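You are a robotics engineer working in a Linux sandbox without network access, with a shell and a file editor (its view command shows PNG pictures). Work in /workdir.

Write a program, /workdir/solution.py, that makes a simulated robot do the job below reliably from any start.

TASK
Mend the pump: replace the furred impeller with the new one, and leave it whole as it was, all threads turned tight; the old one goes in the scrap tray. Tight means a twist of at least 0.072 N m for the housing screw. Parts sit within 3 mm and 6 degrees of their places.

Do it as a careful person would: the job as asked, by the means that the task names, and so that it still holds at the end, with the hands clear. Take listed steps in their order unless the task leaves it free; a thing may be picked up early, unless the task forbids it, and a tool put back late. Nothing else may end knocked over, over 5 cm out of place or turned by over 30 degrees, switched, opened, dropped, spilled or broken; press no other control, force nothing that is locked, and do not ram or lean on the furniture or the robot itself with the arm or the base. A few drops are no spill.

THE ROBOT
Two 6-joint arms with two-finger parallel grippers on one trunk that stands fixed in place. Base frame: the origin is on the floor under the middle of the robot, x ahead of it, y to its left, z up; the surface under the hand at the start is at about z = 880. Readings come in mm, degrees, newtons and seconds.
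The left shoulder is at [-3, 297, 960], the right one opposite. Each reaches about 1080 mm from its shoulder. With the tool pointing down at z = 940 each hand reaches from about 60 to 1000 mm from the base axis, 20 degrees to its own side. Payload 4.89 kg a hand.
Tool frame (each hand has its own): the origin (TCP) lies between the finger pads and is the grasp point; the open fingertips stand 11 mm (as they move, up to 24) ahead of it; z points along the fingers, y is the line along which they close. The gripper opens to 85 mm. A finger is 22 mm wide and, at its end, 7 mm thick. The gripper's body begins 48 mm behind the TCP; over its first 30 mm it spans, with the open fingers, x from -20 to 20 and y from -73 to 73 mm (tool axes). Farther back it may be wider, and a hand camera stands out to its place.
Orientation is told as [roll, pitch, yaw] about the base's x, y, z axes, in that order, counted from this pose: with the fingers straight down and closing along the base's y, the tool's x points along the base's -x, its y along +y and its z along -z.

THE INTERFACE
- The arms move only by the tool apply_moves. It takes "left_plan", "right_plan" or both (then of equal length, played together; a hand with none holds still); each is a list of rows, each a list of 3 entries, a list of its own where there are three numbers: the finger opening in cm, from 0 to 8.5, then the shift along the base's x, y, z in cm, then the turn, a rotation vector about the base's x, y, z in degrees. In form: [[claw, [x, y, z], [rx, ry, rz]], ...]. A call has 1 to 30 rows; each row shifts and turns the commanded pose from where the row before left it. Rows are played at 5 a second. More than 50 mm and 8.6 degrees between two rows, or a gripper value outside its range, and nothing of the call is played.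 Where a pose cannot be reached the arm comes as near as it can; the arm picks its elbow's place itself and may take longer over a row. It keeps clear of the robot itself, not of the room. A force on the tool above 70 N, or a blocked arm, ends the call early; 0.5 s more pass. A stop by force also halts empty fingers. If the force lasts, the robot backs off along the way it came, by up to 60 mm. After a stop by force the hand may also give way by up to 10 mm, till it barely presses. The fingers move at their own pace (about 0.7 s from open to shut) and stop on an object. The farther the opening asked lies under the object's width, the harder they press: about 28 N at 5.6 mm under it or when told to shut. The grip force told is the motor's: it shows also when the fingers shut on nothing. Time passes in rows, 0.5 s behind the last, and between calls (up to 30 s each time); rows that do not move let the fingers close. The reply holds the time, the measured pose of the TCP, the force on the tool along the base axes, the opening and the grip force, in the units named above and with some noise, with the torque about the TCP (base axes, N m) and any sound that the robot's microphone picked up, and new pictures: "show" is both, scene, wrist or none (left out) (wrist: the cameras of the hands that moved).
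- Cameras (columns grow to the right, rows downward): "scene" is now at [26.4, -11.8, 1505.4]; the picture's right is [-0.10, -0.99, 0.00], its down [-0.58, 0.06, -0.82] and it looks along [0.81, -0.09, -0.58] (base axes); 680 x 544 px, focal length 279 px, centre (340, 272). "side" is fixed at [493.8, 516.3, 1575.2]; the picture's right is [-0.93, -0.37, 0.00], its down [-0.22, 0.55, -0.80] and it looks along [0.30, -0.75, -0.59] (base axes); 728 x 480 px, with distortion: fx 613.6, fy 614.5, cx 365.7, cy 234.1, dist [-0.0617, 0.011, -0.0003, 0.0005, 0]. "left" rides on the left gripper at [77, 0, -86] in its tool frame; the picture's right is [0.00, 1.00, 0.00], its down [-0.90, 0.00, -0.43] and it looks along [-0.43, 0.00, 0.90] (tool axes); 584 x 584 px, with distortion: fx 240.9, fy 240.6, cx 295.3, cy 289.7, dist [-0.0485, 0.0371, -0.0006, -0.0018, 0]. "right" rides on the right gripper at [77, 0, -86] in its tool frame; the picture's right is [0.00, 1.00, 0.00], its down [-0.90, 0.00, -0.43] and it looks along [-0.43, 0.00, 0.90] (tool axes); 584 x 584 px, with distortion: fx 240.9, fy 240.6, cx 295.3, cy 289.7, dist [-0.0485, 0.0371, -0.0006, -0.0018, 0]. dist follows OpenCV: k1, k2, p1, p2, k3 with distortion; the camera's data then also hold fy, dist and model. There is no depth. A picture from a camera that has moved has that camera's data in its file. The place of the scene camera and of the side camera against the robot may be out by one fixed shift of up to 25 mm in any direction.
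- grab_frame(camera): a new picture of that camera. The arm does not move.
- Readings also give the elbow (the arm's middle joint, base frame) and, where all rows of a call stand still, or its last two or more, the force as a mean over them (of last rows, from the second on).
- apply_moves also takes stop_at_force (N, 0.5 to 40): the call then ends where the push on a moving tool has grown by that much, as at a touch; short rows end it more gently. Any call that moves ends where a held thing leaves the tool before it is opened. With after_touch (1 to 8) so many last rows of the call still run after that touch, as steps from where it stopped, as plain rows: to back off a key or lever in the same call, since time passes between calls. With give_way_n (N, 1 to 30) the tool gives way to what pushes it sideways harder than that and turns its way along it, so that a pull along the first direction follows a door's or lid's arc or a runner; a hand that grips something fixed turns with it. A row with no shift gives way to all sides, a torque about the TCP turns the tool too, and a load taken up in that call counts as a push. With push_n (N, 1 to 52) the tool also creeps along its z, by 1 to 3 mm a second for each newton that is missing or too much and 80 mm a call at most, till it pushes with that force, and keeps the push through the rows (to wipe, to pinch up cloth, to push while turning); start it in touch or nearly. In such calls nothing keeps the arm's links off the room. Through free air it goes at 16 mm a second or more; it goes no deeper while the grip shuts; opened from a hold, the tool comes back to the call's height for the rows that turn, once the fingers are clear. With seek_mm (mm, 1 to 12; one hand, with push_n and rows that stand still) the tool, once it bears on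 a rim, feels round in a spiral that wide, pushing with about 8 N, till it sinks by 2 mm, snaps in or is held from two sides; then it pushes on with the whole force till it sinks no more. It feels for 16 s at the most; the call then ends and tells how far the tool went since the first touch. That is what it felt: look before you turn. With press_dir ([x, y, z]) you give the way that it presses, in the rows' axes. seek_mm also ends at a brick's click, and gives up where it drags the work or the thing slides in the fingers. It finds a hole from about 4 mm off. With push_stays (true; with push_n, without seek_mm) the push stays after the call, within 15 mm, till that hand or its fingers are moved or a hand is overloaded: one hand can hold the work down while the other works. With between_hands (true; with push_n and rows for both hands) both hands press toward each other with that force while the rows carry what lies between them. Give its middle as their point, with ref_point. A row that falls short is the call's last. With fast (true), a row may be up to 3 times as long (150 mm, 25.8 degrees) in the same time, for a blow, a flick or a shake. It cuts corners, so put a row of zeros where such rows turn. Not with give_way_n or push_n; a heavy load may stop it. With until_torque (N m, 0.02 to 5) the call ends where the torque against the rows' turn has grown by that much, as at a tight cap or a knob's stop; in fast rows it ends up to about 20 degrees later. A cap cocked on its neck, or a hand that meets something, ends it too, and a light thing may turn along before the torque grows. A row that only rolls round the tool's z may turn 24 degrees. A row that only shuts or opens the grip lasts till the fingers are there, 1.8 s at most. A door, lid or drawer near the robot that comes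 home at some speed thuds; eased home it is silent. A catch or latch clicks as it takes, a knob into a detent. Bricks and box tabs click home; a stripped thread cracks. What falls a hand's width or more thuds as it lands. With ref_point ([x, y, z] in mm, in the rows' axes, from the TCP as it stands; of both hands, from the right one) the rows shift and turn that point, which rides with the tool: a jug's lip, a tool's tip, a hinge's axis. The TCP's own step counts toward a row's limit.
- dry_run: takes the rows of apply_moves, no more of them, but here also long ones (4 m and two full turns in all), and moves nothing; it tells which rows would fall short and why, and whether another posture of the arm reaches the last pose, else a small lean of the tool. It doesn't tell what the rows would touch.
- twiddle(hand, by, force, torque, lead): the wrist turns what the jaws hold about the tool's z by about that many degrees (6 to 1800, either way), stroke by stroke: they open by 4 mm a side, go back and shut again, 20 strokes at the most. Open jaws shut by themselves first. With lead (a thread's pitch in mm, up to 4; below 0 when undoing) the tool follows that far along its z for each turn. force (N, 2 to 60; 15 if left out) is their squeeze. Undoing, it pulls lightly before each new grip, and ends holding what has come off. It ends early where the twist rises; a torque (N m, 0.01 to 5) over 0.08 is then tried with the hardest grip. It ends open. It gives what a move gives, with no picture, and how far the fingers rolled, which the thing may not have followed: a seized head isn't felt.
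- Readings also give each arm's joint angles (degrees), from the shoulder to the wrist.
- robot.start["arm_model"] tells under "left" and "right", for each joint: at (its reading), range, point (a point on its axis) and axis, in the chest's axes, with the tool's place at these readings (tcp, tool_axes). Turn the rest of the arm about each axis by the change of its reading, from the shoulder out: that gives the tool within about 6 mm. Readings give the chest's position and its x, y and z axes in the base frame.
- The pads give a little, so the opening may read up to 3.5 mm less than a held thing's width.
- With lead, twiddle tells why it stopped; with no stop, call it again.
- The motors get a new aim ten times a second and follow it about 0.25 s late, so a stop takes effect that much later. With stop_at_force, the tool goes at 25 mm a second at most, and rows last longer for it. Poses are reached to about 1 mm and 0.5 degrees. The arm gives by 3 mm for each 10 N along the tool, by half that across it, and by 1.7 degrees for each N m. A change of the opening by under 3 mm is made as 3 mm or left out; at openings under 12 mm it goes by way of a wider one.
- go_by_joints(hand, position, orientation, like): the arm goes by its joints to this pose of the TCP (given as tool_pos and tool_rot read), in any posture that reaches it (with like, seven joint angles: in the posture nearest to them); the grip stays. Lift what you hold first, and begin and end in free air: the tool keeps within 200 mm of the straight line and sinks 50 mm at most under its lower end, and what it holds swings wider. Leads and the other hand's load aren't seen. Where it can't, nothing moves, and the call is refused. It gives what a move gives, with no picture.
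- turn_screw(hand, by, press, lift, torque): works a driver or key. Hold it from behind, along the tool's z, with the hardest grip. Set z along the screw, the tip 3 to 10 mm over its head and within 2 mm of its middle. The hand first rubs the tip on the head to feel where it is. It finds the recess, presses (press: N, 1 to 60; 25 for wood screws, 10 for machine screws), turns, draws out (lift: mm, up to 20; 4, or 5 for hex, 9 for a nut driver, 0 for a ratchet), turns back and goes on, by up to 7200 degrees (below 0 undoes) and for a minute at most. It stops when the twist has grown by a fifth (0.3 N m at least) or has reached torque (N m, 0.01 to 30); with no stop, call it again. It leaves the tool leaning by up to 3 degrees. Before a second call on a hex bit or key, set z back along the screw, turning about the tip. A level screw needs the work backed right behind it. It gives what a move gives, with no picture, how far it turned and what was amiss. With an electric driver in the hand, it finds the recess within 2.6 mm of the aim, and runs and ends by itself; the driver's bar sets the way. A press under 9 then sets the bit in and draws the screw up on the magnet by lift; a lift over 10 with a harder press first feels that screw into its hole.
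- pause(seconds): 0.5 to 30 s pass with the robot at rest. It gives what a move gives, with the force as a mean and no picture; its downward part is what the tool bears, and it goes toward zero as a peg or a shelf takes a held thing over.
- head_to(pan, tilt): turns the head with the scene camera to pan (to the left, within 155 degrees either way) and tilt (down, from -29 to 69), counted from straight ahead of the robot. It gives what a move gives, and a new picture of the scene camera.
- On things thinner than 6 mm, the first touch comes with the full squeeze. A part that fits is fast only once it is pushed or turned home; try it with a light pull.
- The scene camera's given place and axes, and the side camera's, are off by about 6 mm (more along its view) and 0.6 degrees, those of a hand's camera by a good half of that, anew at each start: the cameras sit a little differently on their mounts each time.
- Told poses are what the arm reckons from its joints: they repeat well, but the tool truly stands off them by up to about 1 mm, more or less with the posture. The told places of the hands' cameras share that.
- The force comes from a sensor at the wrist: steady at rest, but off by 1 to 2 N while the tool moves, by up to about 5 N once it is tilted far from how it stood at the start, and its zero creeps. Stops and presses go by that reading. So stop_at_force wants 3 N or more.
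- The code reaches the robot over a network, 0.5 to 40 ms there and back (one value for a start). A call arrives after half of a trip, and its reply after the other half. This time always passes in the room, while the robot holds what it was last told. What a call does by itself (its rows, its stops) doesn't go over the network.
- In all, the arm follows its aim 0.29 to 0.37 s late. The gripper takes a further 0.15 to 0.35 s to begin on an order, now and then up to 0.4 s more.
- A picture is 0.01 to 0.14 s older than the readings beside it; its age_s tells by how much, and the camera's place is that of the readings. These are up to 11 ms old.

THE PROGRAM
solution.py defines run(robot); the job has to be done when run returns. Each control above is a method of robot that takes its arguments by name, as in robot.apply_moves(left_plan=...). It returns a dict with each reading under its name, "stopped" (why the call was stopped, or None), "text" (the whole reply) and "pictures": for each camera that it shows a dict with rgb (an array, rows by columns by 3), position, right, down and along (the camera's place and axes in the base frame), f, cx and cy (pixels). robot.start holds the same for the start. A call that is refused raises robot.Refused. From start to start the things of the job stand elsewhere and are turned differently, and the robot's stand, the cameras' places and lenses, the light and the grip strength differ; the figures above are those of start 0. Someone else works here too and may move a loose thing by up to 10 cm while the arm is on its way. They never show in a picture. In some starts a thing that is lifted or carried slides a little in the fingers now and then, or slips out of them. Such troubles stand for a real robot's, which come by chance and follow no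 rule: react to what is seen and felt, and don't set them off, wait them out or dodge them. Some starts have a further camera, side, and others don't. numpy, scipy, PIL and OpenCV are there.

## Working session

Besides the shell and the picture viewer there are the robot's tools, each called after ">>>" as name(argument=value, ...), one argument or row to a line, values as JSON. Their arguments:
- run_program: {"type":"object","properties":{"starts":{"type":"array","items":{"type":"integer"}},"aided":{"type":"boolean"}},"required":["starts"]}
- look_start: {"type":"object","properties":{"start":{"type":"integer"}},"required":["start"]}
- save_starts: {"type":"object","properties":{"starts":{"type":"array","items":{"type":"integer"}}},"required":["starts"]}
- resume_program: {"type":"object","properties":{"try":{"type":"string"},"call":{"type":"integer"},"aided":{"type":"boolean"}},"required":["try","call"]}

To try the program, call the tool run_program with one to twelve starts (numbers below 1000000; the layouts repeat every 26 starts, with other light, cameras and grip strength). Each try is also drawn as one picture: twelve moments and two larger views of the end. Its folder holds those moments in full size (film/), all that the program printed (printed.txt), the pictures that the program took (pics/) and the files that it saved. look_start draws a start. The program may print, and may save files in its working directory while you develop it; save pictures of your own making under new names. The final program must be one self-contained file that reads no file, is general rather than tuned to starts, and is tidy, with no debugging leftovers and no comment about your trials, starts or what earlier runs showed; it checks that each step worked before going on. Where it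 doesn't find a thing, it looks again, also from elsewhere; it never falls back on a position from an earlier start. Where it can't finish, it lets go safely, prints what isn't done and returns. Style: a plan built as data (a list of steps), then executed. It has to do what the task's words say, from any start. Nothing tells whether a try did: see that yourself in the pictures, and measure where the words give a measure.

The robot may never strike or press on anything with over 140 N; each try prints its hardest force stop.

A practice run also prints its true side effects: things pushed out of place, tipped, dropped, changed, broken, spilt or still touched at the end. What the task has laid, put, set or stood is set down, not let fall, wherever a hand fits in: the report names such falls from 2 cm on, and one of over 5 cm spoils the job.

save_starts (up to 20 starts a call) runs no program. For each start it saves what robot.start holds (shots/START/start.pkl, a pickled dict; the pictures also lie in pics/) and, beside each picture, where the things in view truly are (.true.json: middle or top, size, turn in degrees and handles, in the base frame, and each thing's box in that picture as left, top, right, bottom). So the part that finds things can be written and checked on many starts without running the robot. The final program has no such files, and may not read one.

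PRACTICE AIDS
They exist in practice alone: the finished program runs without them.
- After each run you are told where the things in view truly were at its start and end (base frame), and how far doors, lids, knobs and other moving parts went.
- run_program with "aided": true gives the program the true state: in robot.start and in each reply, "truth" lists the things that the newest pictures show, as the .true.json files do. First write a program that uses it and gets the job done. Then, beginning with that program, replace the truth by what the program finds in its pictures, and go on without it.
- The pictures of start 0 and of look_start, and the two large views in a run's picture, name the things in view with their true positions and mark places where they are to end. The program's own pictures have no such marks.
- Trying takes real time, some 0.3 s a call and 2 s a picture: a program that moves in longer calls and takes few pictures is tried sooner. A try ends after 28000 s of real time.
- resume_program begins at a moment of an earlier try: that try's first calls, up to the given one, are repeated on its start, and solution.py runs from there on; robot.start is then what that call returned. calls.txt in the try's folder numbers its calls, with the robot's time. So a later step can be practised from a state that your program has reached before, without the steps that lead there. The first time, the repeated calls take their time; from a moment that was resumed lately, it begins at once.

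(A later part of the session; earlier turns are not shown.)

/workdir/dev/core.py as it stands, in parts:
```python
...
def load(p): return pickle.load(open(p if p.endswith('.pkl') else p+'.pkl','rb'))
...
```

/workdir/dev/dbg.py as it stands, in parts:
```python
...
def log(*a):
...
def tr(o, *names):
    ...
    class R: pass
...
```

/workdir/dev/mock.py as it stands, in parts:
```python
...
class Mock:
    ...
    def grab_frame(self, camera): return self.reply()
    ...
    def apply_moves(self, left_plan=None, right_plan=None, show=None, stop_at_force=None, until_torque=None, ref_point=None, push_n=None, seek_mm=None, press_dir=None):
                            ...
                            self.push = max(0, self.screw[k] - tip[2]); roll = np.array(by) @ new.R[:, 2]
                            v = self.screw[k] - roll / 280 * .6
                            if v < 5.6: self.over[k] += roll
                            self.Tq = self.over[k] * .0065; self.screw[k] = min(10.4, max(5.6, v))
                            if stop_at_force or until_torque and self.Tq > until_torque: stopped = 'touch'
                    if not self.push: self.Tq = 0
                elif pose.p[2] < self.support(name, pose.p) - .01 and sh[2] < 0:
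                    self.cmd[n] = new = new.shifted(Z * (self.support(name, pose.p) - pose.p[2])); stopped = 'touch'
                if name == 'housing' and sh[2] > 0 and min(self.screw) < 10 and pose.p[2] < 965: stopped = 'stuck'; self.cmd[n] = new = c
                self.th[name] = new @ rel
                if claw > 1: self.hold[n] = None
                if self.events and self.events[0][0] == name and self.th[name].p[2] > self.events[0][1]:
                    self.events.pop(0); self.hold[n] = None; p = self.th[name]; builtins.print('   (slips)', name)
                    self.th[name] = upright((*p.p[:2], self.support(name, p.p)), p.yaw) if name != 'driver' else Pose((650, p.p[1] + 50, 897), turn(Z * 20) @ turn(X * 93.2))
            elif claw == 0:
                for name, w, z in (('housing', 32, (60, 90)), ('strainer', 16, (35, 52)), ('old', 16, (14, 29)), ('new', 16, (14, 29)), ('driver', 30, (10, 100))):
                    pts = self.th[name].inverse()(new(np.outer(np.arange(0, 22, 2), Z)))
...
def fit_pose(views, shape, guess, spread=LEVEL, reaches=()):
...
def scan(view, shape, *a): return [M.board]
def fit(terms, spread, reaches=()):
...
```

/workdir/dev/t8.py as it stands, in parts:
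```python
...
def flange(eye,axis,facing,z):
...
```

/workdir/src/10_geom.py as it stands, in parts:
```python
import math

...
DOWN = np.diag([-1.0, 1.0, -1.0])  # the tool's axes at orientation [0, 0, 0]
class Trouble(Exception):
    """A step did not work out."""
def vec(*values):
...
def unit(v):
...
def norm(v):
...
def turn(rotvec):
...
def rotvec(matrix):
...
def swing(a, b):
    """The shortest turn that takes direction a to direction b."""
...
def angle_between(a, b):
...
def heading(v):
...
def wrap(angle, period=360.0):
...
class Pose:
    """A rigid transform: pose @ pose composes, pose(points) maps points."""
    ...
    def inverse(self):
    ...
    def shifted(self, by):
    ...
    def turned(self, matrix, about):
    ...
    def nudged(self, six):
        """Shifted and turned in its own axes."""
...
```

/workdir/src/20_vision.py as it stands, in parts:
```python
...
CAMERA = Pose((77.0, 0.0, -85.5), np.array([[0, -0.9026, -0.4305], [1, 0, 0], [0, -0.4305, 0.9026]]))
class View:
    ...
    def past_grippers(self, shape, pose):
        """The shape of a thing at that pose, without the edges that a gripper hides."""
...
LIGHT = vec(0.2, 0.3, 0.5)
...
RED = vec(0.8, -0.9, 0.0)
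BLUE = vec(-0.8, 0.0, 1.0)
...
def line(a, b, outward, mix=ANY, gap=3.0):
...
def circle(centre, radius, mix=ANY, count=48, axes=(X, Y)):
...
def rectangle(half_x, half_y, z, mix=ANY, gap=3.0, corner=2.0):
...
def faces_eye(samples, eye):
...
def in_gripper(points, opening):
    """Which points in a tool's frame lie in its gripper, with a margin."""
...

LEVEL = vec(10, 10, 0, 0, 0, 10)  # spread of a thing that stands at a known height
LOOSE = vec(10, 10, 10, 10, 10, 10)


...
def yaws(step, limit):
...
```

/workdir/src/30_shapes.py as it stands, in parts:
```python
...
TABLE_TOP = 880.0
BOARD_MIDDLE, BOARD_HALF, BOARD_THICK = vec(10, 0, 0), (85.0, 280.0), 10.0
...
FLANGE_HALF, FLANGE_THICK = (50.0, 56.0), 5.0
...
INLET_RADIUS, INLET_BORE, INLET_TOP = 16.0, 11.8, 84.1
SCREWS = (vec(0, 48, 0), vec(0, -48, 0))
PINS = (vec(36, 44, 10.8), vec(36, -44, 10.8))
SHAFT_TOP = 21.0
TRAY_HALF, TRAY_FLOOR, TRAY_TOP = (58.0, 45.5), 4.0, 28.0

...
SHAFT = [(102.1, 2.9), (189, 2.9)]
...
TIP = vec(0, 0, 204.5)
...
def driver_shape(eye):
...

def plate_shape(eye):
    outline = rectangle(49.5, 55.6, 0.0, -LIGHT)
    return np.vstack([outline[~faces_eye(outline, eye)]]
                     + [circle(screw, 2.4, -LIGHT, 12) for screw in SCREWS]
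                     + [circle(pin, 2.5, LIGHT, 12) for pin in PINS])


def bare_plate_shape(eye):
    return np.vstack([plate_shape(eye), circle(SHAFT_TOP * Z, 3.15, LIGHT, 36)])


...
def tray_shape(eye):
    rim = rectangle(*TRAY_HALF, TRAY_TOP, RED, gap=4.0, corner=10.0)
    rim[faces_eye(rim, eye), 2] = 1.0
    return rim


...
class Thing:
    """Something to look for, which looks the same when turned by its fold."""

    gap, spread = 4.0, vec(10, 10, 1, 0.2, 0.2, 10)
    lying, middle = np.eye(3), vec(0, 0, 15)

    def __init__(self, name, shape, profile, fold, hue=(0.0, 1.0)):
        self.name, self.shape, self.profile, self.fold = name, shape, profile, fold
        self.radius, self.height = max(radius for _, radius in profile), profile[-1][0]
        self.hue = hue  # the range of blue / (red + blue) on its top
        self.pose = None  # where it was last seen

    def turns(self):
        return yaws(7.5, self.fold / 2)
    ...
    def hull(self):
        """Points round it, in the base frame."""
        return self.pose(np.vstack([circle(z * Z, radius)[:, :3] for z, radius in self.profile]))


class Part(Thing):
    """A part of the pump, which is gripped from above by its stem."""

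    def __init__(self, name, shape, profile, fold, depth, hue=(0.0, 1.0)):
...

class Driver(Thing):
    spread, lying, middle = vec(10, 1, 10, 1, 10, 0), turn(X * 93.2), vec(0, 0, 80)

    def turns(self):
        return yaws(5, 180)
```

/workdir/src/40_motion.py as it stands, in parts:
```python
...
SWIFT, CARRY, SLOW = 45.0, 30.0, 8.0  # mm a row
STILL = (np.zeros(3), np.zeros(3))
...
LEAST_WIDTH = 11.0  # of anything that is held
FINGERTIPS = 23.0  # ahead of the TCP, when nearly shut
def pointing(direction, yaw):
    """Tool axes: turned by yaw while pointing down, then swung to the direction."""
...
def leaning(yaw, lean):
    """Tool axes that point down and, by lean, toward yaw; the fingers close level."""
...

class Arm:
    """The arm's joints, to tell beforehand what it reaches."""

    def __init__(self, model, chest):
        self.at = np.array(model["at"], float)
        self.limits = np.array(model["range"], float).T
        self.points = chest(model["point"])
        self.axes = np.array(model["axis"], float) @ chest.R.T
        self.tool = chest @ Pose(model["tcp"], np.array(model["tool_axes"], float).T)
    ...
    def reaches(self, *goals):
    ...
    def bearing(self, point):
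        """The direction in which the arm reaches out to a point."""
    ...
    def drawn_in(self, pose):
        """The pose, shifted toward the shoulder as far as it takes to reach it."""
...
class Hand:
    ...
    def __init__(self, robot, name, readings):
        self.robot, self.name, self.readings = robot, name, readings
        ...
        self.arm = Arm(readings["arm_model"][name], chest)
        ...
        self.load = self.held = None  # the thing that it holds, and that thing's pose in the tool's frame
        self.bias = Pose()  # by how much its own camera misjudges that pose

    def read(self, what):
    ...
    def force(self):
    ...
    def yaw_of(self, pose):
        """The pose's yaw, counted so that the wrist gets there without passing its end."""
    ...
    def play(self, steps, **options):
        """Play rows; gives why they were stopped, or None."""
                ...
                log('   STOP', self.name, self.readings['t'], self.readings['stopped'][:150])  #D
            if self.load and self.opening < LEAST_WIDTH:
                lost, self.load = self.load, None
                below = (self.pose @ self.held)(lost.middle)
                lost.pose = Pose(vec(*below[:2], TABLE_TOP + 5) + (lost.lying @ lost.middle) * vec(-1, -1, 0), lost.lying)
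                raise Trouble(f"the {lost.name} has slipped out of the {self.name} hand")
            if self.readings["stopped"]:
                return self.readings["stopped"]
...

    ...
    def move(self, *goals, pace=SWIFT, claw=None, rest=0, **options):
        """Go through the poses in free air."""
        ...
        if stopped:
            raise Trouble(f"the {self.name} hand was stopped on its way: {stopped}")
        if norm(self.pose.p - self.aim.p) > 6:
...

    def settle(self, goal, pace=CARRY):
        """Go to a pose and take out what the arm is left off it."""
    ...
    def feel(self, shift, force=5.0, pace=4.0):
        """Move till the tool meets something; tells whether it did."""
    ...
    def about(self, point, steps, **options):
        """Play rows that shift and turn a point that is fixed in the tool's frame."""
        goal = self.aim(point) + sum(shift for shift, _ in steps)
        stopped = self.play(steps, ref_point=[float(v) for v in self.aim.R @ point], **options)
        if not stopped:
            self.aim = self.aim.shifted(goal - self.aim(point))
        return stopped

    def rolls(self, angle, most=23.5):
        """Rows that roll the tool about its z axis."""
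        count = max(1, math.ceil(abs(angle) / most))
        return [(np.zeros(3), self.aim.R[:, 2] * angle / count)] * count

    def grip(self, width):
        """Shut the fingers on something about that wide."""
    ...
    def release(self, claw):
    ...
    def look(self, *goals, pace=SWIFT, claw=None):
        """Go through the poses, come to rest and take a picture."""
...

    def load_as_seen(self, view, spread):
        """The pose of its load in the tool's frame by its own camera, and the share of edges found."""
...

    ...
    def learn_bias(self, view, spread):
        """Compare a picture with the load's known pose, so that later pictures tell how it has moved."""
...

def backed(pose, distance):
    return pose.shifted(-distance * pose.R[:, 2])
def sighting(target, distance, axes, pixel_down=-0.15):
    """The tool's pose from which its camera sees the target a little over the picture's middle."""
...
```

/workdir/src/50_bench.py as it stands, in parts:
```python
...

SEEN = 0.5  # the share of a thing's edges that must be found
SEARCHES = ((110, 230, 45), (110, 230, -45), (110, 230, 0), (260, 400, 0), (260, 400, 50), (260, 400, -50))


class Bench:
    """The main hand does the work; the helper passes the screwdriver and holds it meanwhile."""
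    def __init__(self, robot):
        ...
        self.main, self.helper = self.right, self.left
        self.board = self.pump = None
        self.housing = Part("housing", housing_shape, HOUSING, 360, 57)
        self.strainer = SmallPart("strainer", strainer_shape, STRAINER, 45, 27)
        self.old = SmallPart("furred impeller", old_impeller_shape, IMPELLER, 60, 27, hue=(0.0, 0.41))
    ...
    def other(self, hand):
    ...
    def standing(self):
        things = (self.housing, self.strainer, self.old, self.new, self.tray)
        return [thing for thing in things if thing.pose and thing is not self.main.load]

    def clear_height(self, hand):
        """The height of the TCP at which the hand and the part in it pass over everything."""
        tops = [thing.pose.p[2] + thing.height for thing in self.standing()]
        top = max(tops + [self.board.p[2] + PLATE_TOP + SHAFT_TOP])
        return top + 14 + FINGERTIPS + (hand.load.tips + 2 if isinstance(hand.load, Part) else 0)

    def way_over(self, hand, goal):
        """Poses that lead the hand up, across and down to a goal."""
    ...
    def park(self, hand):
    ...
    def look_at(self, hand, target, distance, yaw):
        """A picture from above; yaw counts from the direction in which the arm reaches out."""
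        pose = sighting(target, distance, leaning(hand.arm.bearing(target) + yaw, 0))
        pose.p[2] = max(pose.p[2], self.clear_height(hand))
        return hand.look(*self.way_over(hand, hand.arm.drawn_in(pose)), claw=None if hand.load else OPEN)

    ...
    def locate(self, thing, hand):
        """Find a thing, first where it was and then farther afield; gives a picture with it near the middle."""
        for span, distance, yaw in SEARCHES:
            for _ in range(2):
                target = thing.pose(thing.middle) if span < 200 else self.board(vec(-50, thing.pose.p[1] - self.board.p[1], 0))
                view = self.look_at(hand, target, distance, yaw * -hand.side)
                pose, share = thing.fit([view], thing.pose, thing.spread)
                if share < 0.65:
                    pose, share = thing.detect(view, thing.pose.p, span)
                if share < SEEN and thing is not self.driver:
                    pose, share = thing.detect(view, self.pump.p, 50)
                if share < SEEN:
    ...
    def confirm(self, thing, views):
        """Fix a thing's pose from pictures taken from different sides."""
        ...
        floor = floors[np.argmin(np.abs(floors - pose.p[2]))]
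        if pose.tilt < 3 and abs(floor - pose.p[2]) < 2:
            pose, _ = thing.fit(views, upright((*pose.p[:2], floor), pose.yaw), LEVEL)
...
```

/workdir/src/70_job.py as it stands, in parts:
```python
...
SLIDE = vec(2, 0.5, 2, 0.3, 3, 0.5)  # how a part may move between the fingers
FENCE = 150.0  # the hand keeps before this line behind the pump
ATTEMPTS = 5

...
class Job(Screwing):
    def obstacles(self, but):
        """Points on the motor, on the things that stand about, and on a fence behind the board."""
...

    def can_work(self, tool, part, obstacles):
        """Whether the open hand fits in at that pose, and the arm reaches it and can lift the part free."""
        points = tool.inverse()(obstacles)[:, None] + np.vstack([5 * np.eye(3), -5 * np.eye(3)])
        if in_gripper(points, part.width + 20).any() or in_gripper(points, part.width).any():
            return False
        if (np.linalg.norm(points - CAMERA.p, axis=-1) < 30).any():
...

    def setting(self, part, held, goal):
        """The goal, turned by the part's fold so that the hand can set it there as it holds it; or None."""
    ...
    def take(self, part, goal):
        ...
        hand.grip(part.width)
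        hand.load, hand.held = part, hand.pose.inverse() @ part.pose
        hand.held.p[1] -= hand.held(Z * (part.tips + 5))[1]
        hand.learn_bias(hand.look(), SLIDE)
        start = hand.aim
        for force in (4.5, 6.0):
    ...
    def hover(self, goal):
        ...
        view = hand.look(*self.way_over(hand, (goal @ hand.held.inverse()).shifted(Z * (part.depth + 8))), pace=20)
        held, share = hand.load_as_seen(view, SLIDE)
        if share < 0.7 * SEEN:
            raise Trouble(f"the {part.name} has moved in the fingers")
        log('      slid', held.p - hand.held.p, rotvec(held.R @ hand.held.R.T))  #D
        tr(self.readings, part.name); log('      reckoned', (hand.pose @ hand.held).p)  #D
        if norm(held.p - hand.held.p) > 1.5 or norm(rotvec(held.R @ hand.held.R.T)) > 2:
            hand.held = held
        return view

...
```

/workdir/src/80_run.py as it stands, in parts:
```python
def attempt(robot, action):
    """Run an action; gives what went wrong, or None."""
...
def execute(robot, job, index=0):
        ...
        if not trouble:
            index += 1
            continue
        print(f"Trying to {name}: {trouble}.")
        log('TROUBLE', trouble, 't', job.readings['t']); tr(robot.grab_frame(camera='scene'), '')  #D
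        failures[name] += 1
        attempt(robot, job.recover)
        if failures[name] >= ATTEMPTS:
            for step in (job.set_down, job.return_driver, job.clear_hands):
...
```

```bash
cd /workdir && cp -r src /tmp/src_018 && python3 - <<'E'
def sub(path, pairs):
    s=open(path).read()
    for a,b in pairs:
        assert s.count(a)==1, (path, s.count(a), a)
        s=s.replace(a,b)
    open(path,'w').write(s)
def between(path, a, b, new):
    s=open(path).read(); i=s.index(a); j=s.index(b,i) if b else len(s)
    open(path,'w').write(s[:i]+new+s[j:])

sub('src/30_shapes.py', [
("PINS = (vec(36, 44, 10.8), vec(36, -44, 10.8))\nSHAFT_TOP = 21.0\nTRAY_HALF, TRAY_FLOOR, TRAY_TOP = (58.0, 45.5), 4.0, 28.0",
 "PINS = (vec(36, 44, 11.1), vec(36, -44, 11.1))\nSHAFT_TOP = 21.5\nTRAY_HALF, TRAY_FLOOR, TRAY_TOP = (60.0, 47.5), 4.0, 28.0"),
("outline = rectangle(49.5, 55.6, 0.0, -LIGHT)","outline = rectangle(*FLANGE_HALF, 0.0, BLUE)"),
("circle(screw, 2.4, -LIGHT, 12)","circle(screw, 2.8, -LIGHT, 12)"),
("circle(pin, 2.5, LIGHT, 12)","circle(pin, 2.3, LIGHT, 12)"),
("SHAFT_TOP * Z, 3.15,","SHAFT_TOP * Z, 3.1,"),
("""    rim = rectangle(*TRAY_HALF, TRAY_TOP, RED, gap=4.0, corner=10.0)
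    rim[faces_eye(rim, eye), 2] = 1.0
""","""    rim = rectangle(*TRAY_HALF, TRAY_TOP, RED, gap=4.0, corner=10.0)
    rim[faces_eye(rim, eye), 2] = 10.0
"""),
("def plate_shape(eye):", """def handle_shape(eye):
    samples = driver_shape(eye)
    return samples[samples[:, 2] < SHAFT[0][0]]


def plate_shape(eye):"""),
("""    gap, spread = 4.0, vec(10, 10, 1, 0.2, 0.2, 10)
""","""    gap, spread = 4.0, vec(10, 10, 1, 0.2, 0.2, 10)
    slide, least_slide = vec(2, 0.5, 2, 0.3, 3, 0.5), 2.0  # how it may move in a grip, and what can be seen of that
"""),
("""        return self.pose(np.vstack([circle(z * Z, radius)[:, :3] for z, radius in self.profile]))
""","""        return self.pose(np.vstack([circle(z * Z, radius)[:, :3] for z, radius in self.profile]))

    def fall(self, pose):
        \"\"\"Reckon where it is after it has slipped out of a hand at that pose.\"\"\"
        self.pose = Pose((*(pose(self.middle) - self.lying @ self.middle)[:2], TABLE_TOP + 5), self.lying)
"""),
])
between('src/30_shapes.py', "class Driver(Thing):", None, '''class Driver(Thing):
    """The screwdriver. After a fall it may lean on something, or stand in a screw."""

    spread, lying, middle = vec(10, 10, 10, 10, 10, 0), turn(X * 93.2), vec(0, 0, 80)
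    slide, least_slide = vec(0, 0.5, 3, 0.5, 2, 0), 1.4
    # By how much the tip points down, and how high the handle's end is over the table.
    attitudes = ((3, 22), (78, 283), (-17, 17), (86, 287), (68, 272), (25, 100), (0, 95), (-38, 17), (48, 170))

    def detect(self, view, place, span):
        best = (None, 0.0)
        for pitch, height in self.attitudes:
            start = Pose((*place[:2], TABLE_TOP + height), turn(X * (90 + pitch)))
            step = 9 / max(0.2, math.cos(math.radians(pitch)))
            for guess in scan(view, handle_shape, start, yaws(step, 180), span, 5.5)[:3]:
                guess = fit_pose([view], handle_shape, guess, self.spread, (8, 6, 4, 3))[0]
                best = max(best, self.fit([view], guess, self.spread), key=lambda found: found[1])
            if best[1] > 0.6:
                break
        return best

    def fall(self, pose):
        super().fall(pose)
        if pose.tilt > 160:
            self.pose = pose
''')

sub('src/40_motion.py', [
("""        self.bias = Pose()  # by how much its own camera misjudges that pose
""","""        self.seen = None  # that pose as its own camera last saw it
"""),
("""            if self.load and self.opening < LEAST_WIDTH:
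                lost, self.load = self.load, None
                below = (self.pose @ self.held)(lost.middle)
                lost.pose = Pose(vec(*below[:2], TABLE_TOP + 5) + (lost.lying @ lost.middle) * vec(-1, -1, 0), lost.lying)
                raise Trouble(f"the {lost.name} has slipped out of the {self.name} hand")
""","""            if self.load and (self.opening < LEAST_WIDTH or "left the tool" in str(self.readings["stopped"])):
                lost, self.load = self.load, None
                lost.fall(self.pose @ self.held)
                raise Trouble(f"the {lost.name} has slipped out of the {self.name} hand")
"""),
("""            raise Trouble(f"the {self.name} hand was stopped on its way: {stopped}")""",
 """            raise Bumped(f"the {self.name} hand was stopped on its way: {stopped}")"""),
("""        goal = self.aim(point) + sum(shift for shift, _ in steps)
        stopped = self.play(steps, ref_point=[float(v) for v in self.aim.R @ point], **options)
        if not stopped:
            self.aim = self.aim.shifted(goal - self.aim(point))
        return stopped

    def rolls(self, angle, most=23.5):
        \"\"\"Rows that roll the tool about its z axis.\"\"\"
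        count = max(1, math.ceil(abs(angle) / most))
        return [(np.zeros(3), self.aim.R[:, 2] * angle / count)] * count
""","""        goal = self.aim(point) + sum(shift for shift, _ in steps)
        stopped = self.play(steps, ref_point=[float(v) for v in self.aim.R @ point], **options)
        if not stopped:
            self.aim = self.aim.shifted(goal - self.aim(point))
        return stopped

    def take_up(self, thing, pose):
        self.load, self.held = thing, self.pose.inverse() @ pose
"""),
("class Arm:", '''class Bumped(Trouble):
    """A hand has met something in what was taken for free air."""


class Arm:'''),
])
between('src/40_motion.py', "    def load_as_seen(", "def backed(", '''    def sight_load(self, view, guess):
        """Fit the load in a picture of the hand's own camera; gives the share of its edges that were found."""
        pads = Pose(Z * 12)
        start = view.pose.inverse() @ self.pose

        def held(x):
            return pads.nudged(x) @ pads.inverse() @ guess

        shape = view.past_grippers(self.load.shape, self.pose @ guess)
        x, (share,) = fit([(view, shape, lambda x: start @ held(x))], self.load.slide, (6, 4, 3, 2, 1.5))
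        self.seen = held(x)
        return share

    def load_has_slid(self, view):
        """Compare a picture of the load with the one before, and follow the load if it has slid."""
        before = self.seen
        share = self.sight_load(view, before)
        ends = np.array([(0, 0, 0), (0, 0, self.load.height)])
        jump = max(map(norm, self.seen(ends) - before(ends)))
        log('      in hand', self.load.name, 'jump', jump, self.seen(ends)[1] - before(ends)[1], share)  #D
        if share < SEEN / 2:
            self.seen = before
            raise Trouble(f"the {self.load.name} has moved in the fingers")
        if jump > self.load.least_slide:
            self.held = self.seen @ before.inverse() @ self.held
        return jump > self.load.least_slide


''')
sub('src/20_vision.py', [('LEVEL = vec(10','SEEN = 0.5  # the share of a thing\'s edges that must be found\nLEVEL = vec(10'),("LOOSE = vec(10, 10, 10, 10, 10, 10)\n","")])

sub('src/50_bench.py', [
("""SEEN = 0.5  # the share of a thing's edges that must be found
SEARCHES = ((110, 230, 45), (110, 230, -45), (110, 230, 0), (260, 400, 0), (260, 400, 50), (260, 400, -50))
""","""FENCE = 150.0  # the hands keep before this line behind the pump
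# Looks for a thing: how far round its last place to search, from how far, at what yaw, and how far aside.
SEARCHES = ((110, 230, 45, 0), (110, 230, -45, 0), (260, 400, 0, 0), (110, 230, 0, 0), (260, 400, 50, 0),
            (260, 400, -50, 0), (260, 400, 0, 250), (260, 400, 0, -250))
"""),
("        self.board = self.pump = None\n","        self.board = self.pump = None\n        self.headroom = 14.0\n"),
("""        things = (self.housing, self.strainer, self.old, self.new, self.tray)
        return [thing for thing in things if thing.pose and thing is not self.main.load]
""","""        things = (self.housing, self.strainer, self.old, self.new, self.tray, self.driver)
        return [thing for thing in things if thing.pose and thing not in (self.left.load, self.right.load)]

    def obstacles(self, but):
        \"\"\"Points on the motor, on the things that stand about, and on the fence.\"\"\"
        motor = [rectangle(*FLANGE_HALF, z, gap=6.0)[:, :3] for z in (0, -15, -30, -45)] + [np.array(PINS)]
        fence = [line((FENCE, -300, z), (FENCE, 300, z), X, gap=15.0)[:, :3] for z in range(0, 200, 20)]
        points = [self.pump(np.vstack(motor)), self.board(np.vstack(fence))]
        points += [thing.hull() for thing in self.standing()
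                   if thing is not but and (but is self.driver or norm((thing.pose.p - self.pump.p)[:2]) > 10)]
        return np.vstack(points)
"""),
("""        tops = [thing.pose.p[2] + thing.height for thing in self.standing()]""",
 """        tops = [thing.hull()[:, 2].max() for thing in self.standing()]"""),
("return top + 14 + FINGERTIPS","return top + self.headroom + FINGERTIPS"),
("""        pose = sighting(target, distance, leaning(hand.arm.bearing(target) + yaw, 0))
        pose.p[2] = max(pose.p[2], self.clear_height(hand))
        return hand.look(""","""        lean = 30 if target[2] > self.pump.p[2] + INLET_TOP else 0
        pose = sighting(target, distance, leaning(hand.arm.bearing(target) + yaw, lean))
        pose.p[2] = max(pose.p[2], self.clear_height(hand))
        return hand.look("""),
("""        for span, distance, yaw in SEARCHES:
            for _ in range(2):
                target = thing.pose(thing.middle) if span < 200 else self.board(vec(-50, thing.pose.p[1] - self.board.p[1], 0))
                view = self.look_at(hand, target, distance, yaw * -hand.side)
                pose, share = thing.fit([view], thing.pose, thing.spread)
                if share < 0.65:
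                    pose, share = thing.detect(view, thing.pose.p, span)
                if share < SEEN and thing is not self.driver:
""","""        for span, distance, yaw, aside in SEARCHES:
            for _ in range(2):
                place, target = thing.pose.p, thing.pose(thing.middle)
                if span > 200:
                    place = target = self.board(vec(-50, target[1] - self.board.p[1] + aside, -BOARD_THICK / 2))
                view = self.look_at(hand, target, distance, yaw * -hand.side)
                pose, share = thing.fit([view], thing.pose, thing.spread)
                if share < 0.65:
                    pose, share = thing.detect(view, place, span)
                if share < SEEN and isinstance(thing, Part):
"""),
("""        if pose.tilt < 3 and abs(floor - pose.p[2]) < 2:""","""        if pose.tilt < 3 and abs(floor - pose.p[2]) < 2:"""),
("class Bench:", '''def fits_in(tool, width, obstacles):
    """Whether a hand at that pose keeps clear of the obstacles as it shuts on something that wide."""
    points = tool.inverse()(obstacles)[:, None] + np.vstack([5 * np.eye(3), -5 * np.eye(3)])
    near_camera = np.linalg.norm(points - CAMERA.p, axis=-1) < 30
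    return not (in_gripper(points, width + 20) | in_gripper(points, width) | near_camera).any()


class Bench:'''),
])
between('src/70_job.py', "SLIDE = ", "ATTEMPTS", "")
between('src/70_job.py', "    def obstacles(", "    def setting(", '''    def can_work(self, tool, part, obstacles):
        """Whether the hand fits in at that pose, and the arm reaches it and can lift the part free."""
        return fits_in(tool, part.width, obstacles) and self.main.arm.reaches(tool, tool.shifted(Z * (part.depth + 8)))

''')
sub('src/70_job.py', [
("""        hand.load, hand.held = part, hand.pose.inverse() @ part.pose
""","""        hand.take_up(part, part.pose)
"""),
("        hand.learn_bias(hand.look(), SLIDE)\n","        hand.sight_load(hand.look(), hand.held)\n"),
("""        held, share = hand.load_as_seen(view, SLIDE)
        if share < 0.7 * SEEN:
            raise Trouble(f"the {part.name} has moved in the fingers")
        log('      slid', held.p - hand.held.p, rotvec(held.R @ hand.held.R.T))  #D
""","""        hand.load_has_slid(view)
"""),
("""        if norm(held.p - hand.held.p) > 1.5 or norm(rotvec(held.R @ hand.held.R.T)) > 2:
            hand.held = held
""",""),
])
sub('src/80_run.py', [
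("""            index += 1
            continue
""","""            index, job.headroom = index + 1, HEADROOM
            continue
"""),
("""        attempt(robot, job.recover)
""","""        job.headroom += 60 * isinstance(trouble, Bumped)
        attempt(robot, job.recover)
"""),
])
sub('src/50_bench.py', [("self.headroom = 14.0","self.headroom = HEADROOM"),("FENCE = 150.0","HEADROOM = 14.0\nFENCE = 150.0")])
E
cat > src/60_screws.py <<'E'
# ---------------------------------------------------------------------------
# The screwdriver and the screws
# ---------------------------------------------------------------------------

ON_COLLAR, ON_GRIP, FROM_BEHIND = 86.0, 42.0, 40.0  # where along the driver it is gripped
WIDTHS = {ON_COLLAR: 27.0, ON_GRIP: 31.5, FROM_BEHIND: 31.0}
LEFT_ROLL = -60.0  # of the left hand's grip against the right one's, when the driver passes between them
OVER_SCREW = 21.0  # heights of the tip over the motor's face
FREE_SCREW, TIGHT_SCREW = 12.0, 6.8
STROKE, PRESS, LIFT = 280.0, 3.3, 6.3
MOST_STROKES = 24
TIGHT = 0.14  # N m


def driver_grip(driver, along, like, depth=6.0):
    """The tool's pose on the driver, near the axes like: from behind, or across it with the camera toward the tip."""
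    if along == FROM_BEHIND:
        return Pose(driver(Z * along), swing(like[:, 2], driver.R[:, 2]) @ like)
    return backed(Pose(driver(Z * along), swing(like[:, 0], driver.R[:, 2]) @ like), depth)


def across(direction, like):
    """Tool axes with x along the direction, and z as near to like as that leaves it."""
    y = unit(np.cross(like, direction))
    return np.array([direction, y, np.cross(direction, y)]).T


class Screwing(Bench):
    def __init__(self, robot):
        super().__init__(robot)
        self.along = None  # where the driver is gripped now
        self.driver_home = None

    @property
    def holder(self):
        return next((hand for hand in (self.left, self.right) if hand.load is self.driver), None)

    def nearer_hand(self, point):
        return self.right if point[1] < 60 else self.left

    def grip_for_pick(self, hand):
        """Where along it and at what pose the hand can grip the loose driver; None if it cannot."""
        driver, along = self.driver.pose, ON_GRIP if hand is self.main else ON_COLLAR
        obstacles, axis = self.obstacles(self.driver), driver.R[:, 2]
        best = across(axis, -Z if axis[2] > -0.7 else turn(Z * hand.arm.bearing(driver.p)) @ X)
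        for roll in sorted(range(-45, 46, 15), key=abs):
            tool = driver_grip(driver, along, turn(axis * roll) @ best, 12.5)
            if tool.R[2, 2] < 0.15 and fits_in(tool, WIDTHS[along] - 5, obstacles) \
                    and hand.arm.reaches(tool, tool.shifted(Z * 20), backed(tool, 30)):
                return along, tool
        return None

    def pick_driver(self):
        hand = self.nearer_hand(self.driver.pose(self.driver.middle))
        self.park(self.other(hand))
        far = self.locate(self.driver, hand)
        if not self.grip_for_pick(hand):
            self.park(hand)
            hand = self.other(hand)
        if not self.grip_for_pick(hand):
            raise Trouble("no hand can get at the screwdriver")
        along, tool = self.grip_for_pick(hand)
        self.confirm(self.driver, [far, hand.look(*self.way_over(hand, hand.arm.drawn_in(backed(tool, 80))), claw=52)])
        tr(self.readings, 'screwdriver')  #D
        self.driver_home = self.driver_home or self.driver.pose
        tool = driver_grip(self.driver.pose, along, tool.R, 12.5)
        hand.settle(backed(tool, 40))
        if hand.feel(tool.p - hand.aim.p, 8) and norm(hand.pose.p - tool.p) > 6:
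            raise Trouble("the fingers met something on their way to the screwdriver")
        hand.grip(WIDTHS[along])
        hand.take_up(self.driver, self.driver.pose)
        self.along = along
        hand.move(hand.aim.shifted(Z * 20), pace=SLOW)
        rise = self.pump.p[2] + INLET_TOP + 40 - min(hand.aim(hand.held(end))[2] for end in (0 * TIP, TIP))
        hand.move(hand.arm.drawn_in(hand.aim.shifted(Z * rise)), pace=CARRY)

    def measure_driver(self):
        """Look at the held driver with both hands' cameras."""
        hand = self.holder
        views = [hand.look(), self.other(hand).look()]
        slide = Z if self.along == FROM_BEHIND else X
        best = (None, 0.0)
        for shift, pivot in sorted(((shift, pivot) for shift in range(-16, 17, 8) for pivot in range(-25, 26, 5)),
                                   key=lambda change: math.hypot(*change)):
            guess = hand.pose @ Pose(Z * 12).nudged(np.r_[shift * slide, pivot * Y]) @ Pose(-Z * 12) @ hand.held
            best = max(best, fit_pose(views, driver_shape, guess, vec(4, 4, 4, 3, 3, 0), (8, 6, 4, 3, 2, 1.5)),
                       key=lambda found: found[1])
            if best[1] > SEEN:
                break
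        if best[1] < 0.7 * SEEN:
            raise Trouble("the screwdriver is not to be made out in the hand")
        before = hand.held  #D
        hand.take_up(self.driver, best[0])
        log('held', hand.name, hand.held.p, hand.held(TIP), 'moved', hand.held(TIP) - before(TIP), best[1])  #D
        if self.along == FROM_BEHIND:
            hand.sight_load(views[0], hand.held)

    def show_driver(self, along):
        """Hold the driver out to the other hand and measure it; gives that hand's pose to grip it there."""
        giver, taker = self.holder, self.other(self.holder)
        if FROM_BEHIND in (along, self.along):
            crossing = giver if along == FROM_BEHIND else taker
            axes = {crossing: pointing(unit(vec(0, -crossing.side, -1)), -90 * crossing.side),
                    self.other(crossing): pointing(unit(vec(0, crossing.side, -1)), 0)}
        else:
            axes = {hand: turn(X * -60 * hand.side) @ DOWN for hand in (giver, taker)}
        place = vec(self.pump.p[0] - 140, 0, self.pump.p[2] + 145)
        giving = Pose(place - axes[giver] @ giver.held(Z * ON_COLLAR), axes[giver])
        if angle_between(giver.aim.R[:, 2], giving.R[:, 2]) > 10 or norm(giver.aim.p - giving.p) > 30:
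            self.park(taker)
        giver.move(giving, pace=CARRY)
        waiting = backed(driver_grip(giving @ giver.held, along, axes[taker]), 95 if along == FROM_BEHIND else 75)
        if along == FROM_BEHIND:
            waiting = waiting.turned(turn(waiting.R[:, 1] * -30), place)
        taker.move(backed(waiting, 75), waiting, claw=54, rest=1)
        self.measure_driver()
        return driver_grip(giver.pose @ giver.held, along, axes[taker])

    def hand_over(self, along):
        """The other hand takes the driver. A hand behind it rolls, so that it grips the handle's two flats
        and so that the driver comes back to the board the same way up."""
        giver, taker = self.holder, self.other(self.holder)
        goal = self.show_driver(along)
        driver = giver.pose @ giver.held
        closing = heading(driver.R.T @ goal.R[:, 1])
        if along == FROM_BEHIND:
            goal = goal.turned(turn(driver.R[:, 2] * wrap(90 - closing, 180)), driver.p)
        elif self.along == FROM_BEHIND:
            roll = wrap(closing - (0 if taker is self.right else LEFT_ROLL), 180)
            giver.move(giver.aim.turned(turn(driver.R[:, 2] * roll), driver.p), rest=2)
        log('closing', closing)  #D
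        taker.settle(backed(goal, 60))
        if taker.feel(goal.p - taker.aim.p, 8, SLOW):
            raise Trouble("the hand met something on its way to the screwdriver")
        taker.grip(WIDTHS[along])
        driver, retreat = giver.pose @ giver.held, 95 if self.along == FROM_BEHIND else 75
        giver.release(54)
        taker.take_up(self.driver, driver)
        self.along = along
        giver.move(backed(giver.aim, retreat), pace=15)
        giver.move(backed(giver.aim, 70))

    def ready_driver(self):
        """Get the driver straight into the main hand, from behind, and measure where its tip is."""
        if not self.holder:
            self.pick_driver()
        for _ in range(3):
            if self.along == FROM_BEHIND:
                self.show_driver(ON_COLLAR)
                if self.driver_is_straight(3.0):
                    self.helper.move(backed(self.helper.aim, 70))
                    return self.park(self.helper)
            if self.holder is self.main:
                self.hand_over(ON_COLLAR)
            self.hand_over(FROM_BEHIND)
        raise Trouble("the screwdriver does not sit straight in the hand")

    def driver_is_straight(self, margin):
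        off = self.main.held(TIP) - TIP + Z * FROM_BEHIND
        return norm(off[:2]) < margin and abs(off[2]) < 1.3 * margin

    def stow_driver(self):
        """Free the main hand."""
        if self.holder is self.main:
            self.hand_over(ON_COLLAR)
        self.park(self.helper)

    def return_driver(self):
        if not self.holder:
            self.pick_driver()
        if self.along == FROM_BEHIND:
            self.hand_over(ON_COLLAR)
        if self.holder is self.left:
            self.hand_over(ON_GRIP if self.along == ON_COLLAR else ON_COLLAR)
        hand = self.right
        self.park(self.left)
        home = self.driver_home
        roll = heading(home.R.T @ -Z) - heading(hand.held.R[2])
        down = home.nudged(vec(0, 0, 0, 0, 0, roll)) @ hand.held.inverse()
        log('roll', roll)  #D
        hand.move(hand.arm.drawn_in(down.shifted(vec(0, -30, 210))), hand.arm.drawn_in(down.shifted(Z * 70)),
                  down.shifted(Z * 20), pace=CARRY)
        if not hand.feel(-Z * 32, 4, 2.5):
            raise Trouble("the screwdriver has not met the board")
        self.driver.pose = hand.pose @ hand.held
        hand.release(52)
        hand.move(backed(hand.aim, 45), pace=SLOW)
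        self.locate(self.driver, hand)
        if any(norm(self.driver.pose(end) - home(end)) > 25 for end in (0 * TIP, TIP)):
            raise Trouble("the screwdriver has not stayed in its place")

    def driver_over(self, screw, height):
        """The main hand's pose that has the tip that high over a screw's seat, as upright as the arm reaches."""
        hand, tip = self.main, self.pump(screw + Z * height)
        for lean in np.arange(0, 12, 0.25):
            axes = pointing(leaning(hand.arm.bearing(tip), lean)[:, 2], 0)
            pose = Pose(tip - axes @ hand.held(TIP), axes)
            if hand.arm.reaches(pose):
                return pose
        raise Trouble("the screw is out of reach")

    def way_to_screw(self, screw):
        """Poses that lead the driver past the housing's bowl to a screw."""
        over, side = self.driver_over(screw, OVER_SCREW), self.pump.R @ unit(screw)
        return [self.main.arm.drawn_in(over.shifted(shift))
                for shift in (vec(-110, 0, 85) + 25 * side, vec(-45, 0, 30) + 20 * side, 8 * side)] + [over]

    def tip(self):
        """The driver's tip in the pump's frame."""
        return self.pump.inverse()(self.main.pose(self.main.held(TIP)))

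    def at_tip(self, steps, **options):
        return self.main.about(self.main.held(TIP), steps, **options)

    def tip_to(self, height):
        """Rows that take the aim for the tip to that height."""
        rise = self.pump.p[2] + height - self.main.aim(self.main.held(TIP))[2]
        return [(Z * rise / 2, np.zeros(3))] * 2 + [STILL]

    def rolls(self, angle, most=23.5):
        """Rows that roll the driver. Round a tip that is off the tool's axis they must be shorter."""
        most = min(most, math.degrees(1.8 / max(1.0, norm(self.main.held(TIP)[:2]))))
        count = max(1, math.ceil(abs(angle) / most))
        return [(np.zeros(3), self.main.aim.R[:, 2] * angle / count)] * count

    def watch(self, view):
        """Follow the pump as it shifts in its frame; tells whether the driver has slid in the grip."""
        slid = self.main.load_has_slid(view)
        pump, share = fit_pose([view], housing_shape, self.pump, vec(1, 1, 0, 0, 0, 0.5))
        log('      pump', pump.p - self.pump.p, pump.yaw, share, 'tip', self.main.held(TIP))  #D
        if share > SEEN:
            self.housing.pose = self.pump = pump
        if not self.driver_is_straight(6.0):
            raise Trouble("the screwdriver has slid too far in the grip")
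        return slid

    def wind_back(self, screw, way, lift=LIFT):
        """Lift the tip, roll back to where a stroke begins and centre the tip; tells whether the driver has slid."""
        hand = self.main
        self.at_tip(self.tip_to(self.tip()[2] + lift) + self.rolls(hand.side * hand.wrist - way * STROKE / 2)
                    + [STILL] * 2, show="wrist")
        slid = self.watch(hand.view())
        for _ in range(3):
            miss = self.pump.R @ (screw - self.tip()) * vec(1, 1, 0)
            if norm(miss) < 0.6:
                break
            self.at_tip([(miss, np.zeros(3))] + [STILL] * 2)
        return slid

    def touch_screw(self):
        """Feel for the screw; gives the height of the recess in its head."""
        if not self.main.feel(-Z * (self.tip()[2] - 2), 3.5, pace=2.0):
            raise Trouble("the screwdriver's tip has not met the screw")
        log('contact', self.tip())  #D
        return self.tip()[2] - 1.2

    def stroke(self, screw, height, rows, **options):
        """Press the tip into the screw and roll. Gives the recess's new height (None if the tip
        is not in it), and whether a torque has ended the stroke."""
        hand = self.main
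        zero = hand.force[2]
        height = height or self.touch_screw()
        self.at_tip(self.tip_to(height - PRESS))
        stopped = self.at_tip(rows + [STILL], **options)
        log('  stroke', self.readings['t'], self.tip() - screw, hand.force, hand.twist, hand.opening)  #D
        seated = norm((self.tip() - screw)[:2]) < 3 and (stopped or hand.force[2] - zero > 2.5)
        return self.tip()[2] if seated else None, stopped

    @contextmanager
    def at_screw(self, screw, way):
        """Bring the driver over a screw, and take it away afterwards."""
        hand = self.main
        self.ready_driver()
        try:
            self.watch(hand.look(*self.way_to_screw(screw), pace=20))
            self.wind_back(screw, way, 0.0)
            yield
        finally:
            if hand.load:
                self.at_tip(self.tip_to(OVER_SCREW) + self.rolls(hand.yaw_of(hand.aim)) + [STILL])
                hand.aim = hand.pose
                hand.move(*self.way_to_screw(screw)[::-1], pace=20)
            tr(self.robot.grab_frame(camera='scene'), 'housing screw')  #D

    def undo(self, screw):
        """Turn a screw out till it rises no more; it stays standing in the housing's flange."""
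        heights, height = [], None
        with self.at_screw(screw, -1):
            for _ in range(MOST_STROKES):
                height, _ = self.stroke(screw, height, self.rolls(-STROKE))
                height = None if self.wind_back(screw, -1) else height
                heights += [height] if height else []
                if len(heights) > 3 and heights[-1] - heights[-4] < 0.75:
                    log('heights', np.array(heights))  #D
                    if heights[-1] > FREE_SCREW - 1.5:
                        return
                    break
            raise Trouble("the screw does not come up")

    def is_tight(self, height, zero):
        """Turn on in small steps and feel whether the screw resists enough."""
        self.at_tip(self.tip_to(height - PRESS))
        for _ in range(10):
            self.at_tip(self.rolls(4) + [STILL] * 3)
            log('   twist', self.main.twist - zero, self.tip(), self.main.force, self.main.opening)  #D
            if self.main.twist - zero > TIGHT:
                return True
        return False

    def tighten(self, screw):
        height = None
        with self.at_screw(screw, 1):
            for _ in range(MOST_STROKES):
                zero = self.main.twist
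                rows = self.rolls(STROKE, 23.5 if height and height > TIGHT_SCREW + 2 else 10)
                height, stopped = self.stroke(screw, height, rows, until_torque=0.07)
                if height and stopped and self.is_tight(height, zero):
                    height = self.tip()[2]
                    if not self.wind_back(screw, 1):
                        if height > TIGHT_SCREW + 2:
                            raise Trouble("the screw jams before it is home")
                        return
                    height = None
                elif self.wind_back(screw, 1):
                    height = None
            raise Trouble("the screw does not come tight")
E
sed -i 's/^import math$/import math\nfrom contextlib import contextmanager/' src/10_geom.py
sed -i 's/5\.6/6.8/g; s/10\.4/12.0/g; s/min(self.screw) < 10 /min(self.screw) < 11.8 /' dev/mock.py
python3 dev/mock.py "[0,1]" | cut -c1-200 | uniq | head -30
```

```text
start 0
Done: the pump has its new impeller and both screws are tight.
   t 798 calls 363 pics 117 [6.8, 6.8] {'housing': [795.0, -120.0, 956.0], 'strainer': [795.0, -120.0, 956.0], 'old': [825.0, 3.0, 894.0], 'new': [795.0, -120.0, 956.0], 'tray': [825.0, 3.0, 890.0], '
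start 1
Done: the pump has its new impeller and both screws are tight.
   t 754 calls 339 pics 112 [6.8, 6.8] {'housing': [795.0, 30.0, 956.0], 'strainer': [795.0, 30.0, 956.0], 'old': [805.0, 220.0, 894.0], 'new': [795.0, 30.0, 956.0], 'tray': [805.0, 220.0, 890.0], 'dr
```

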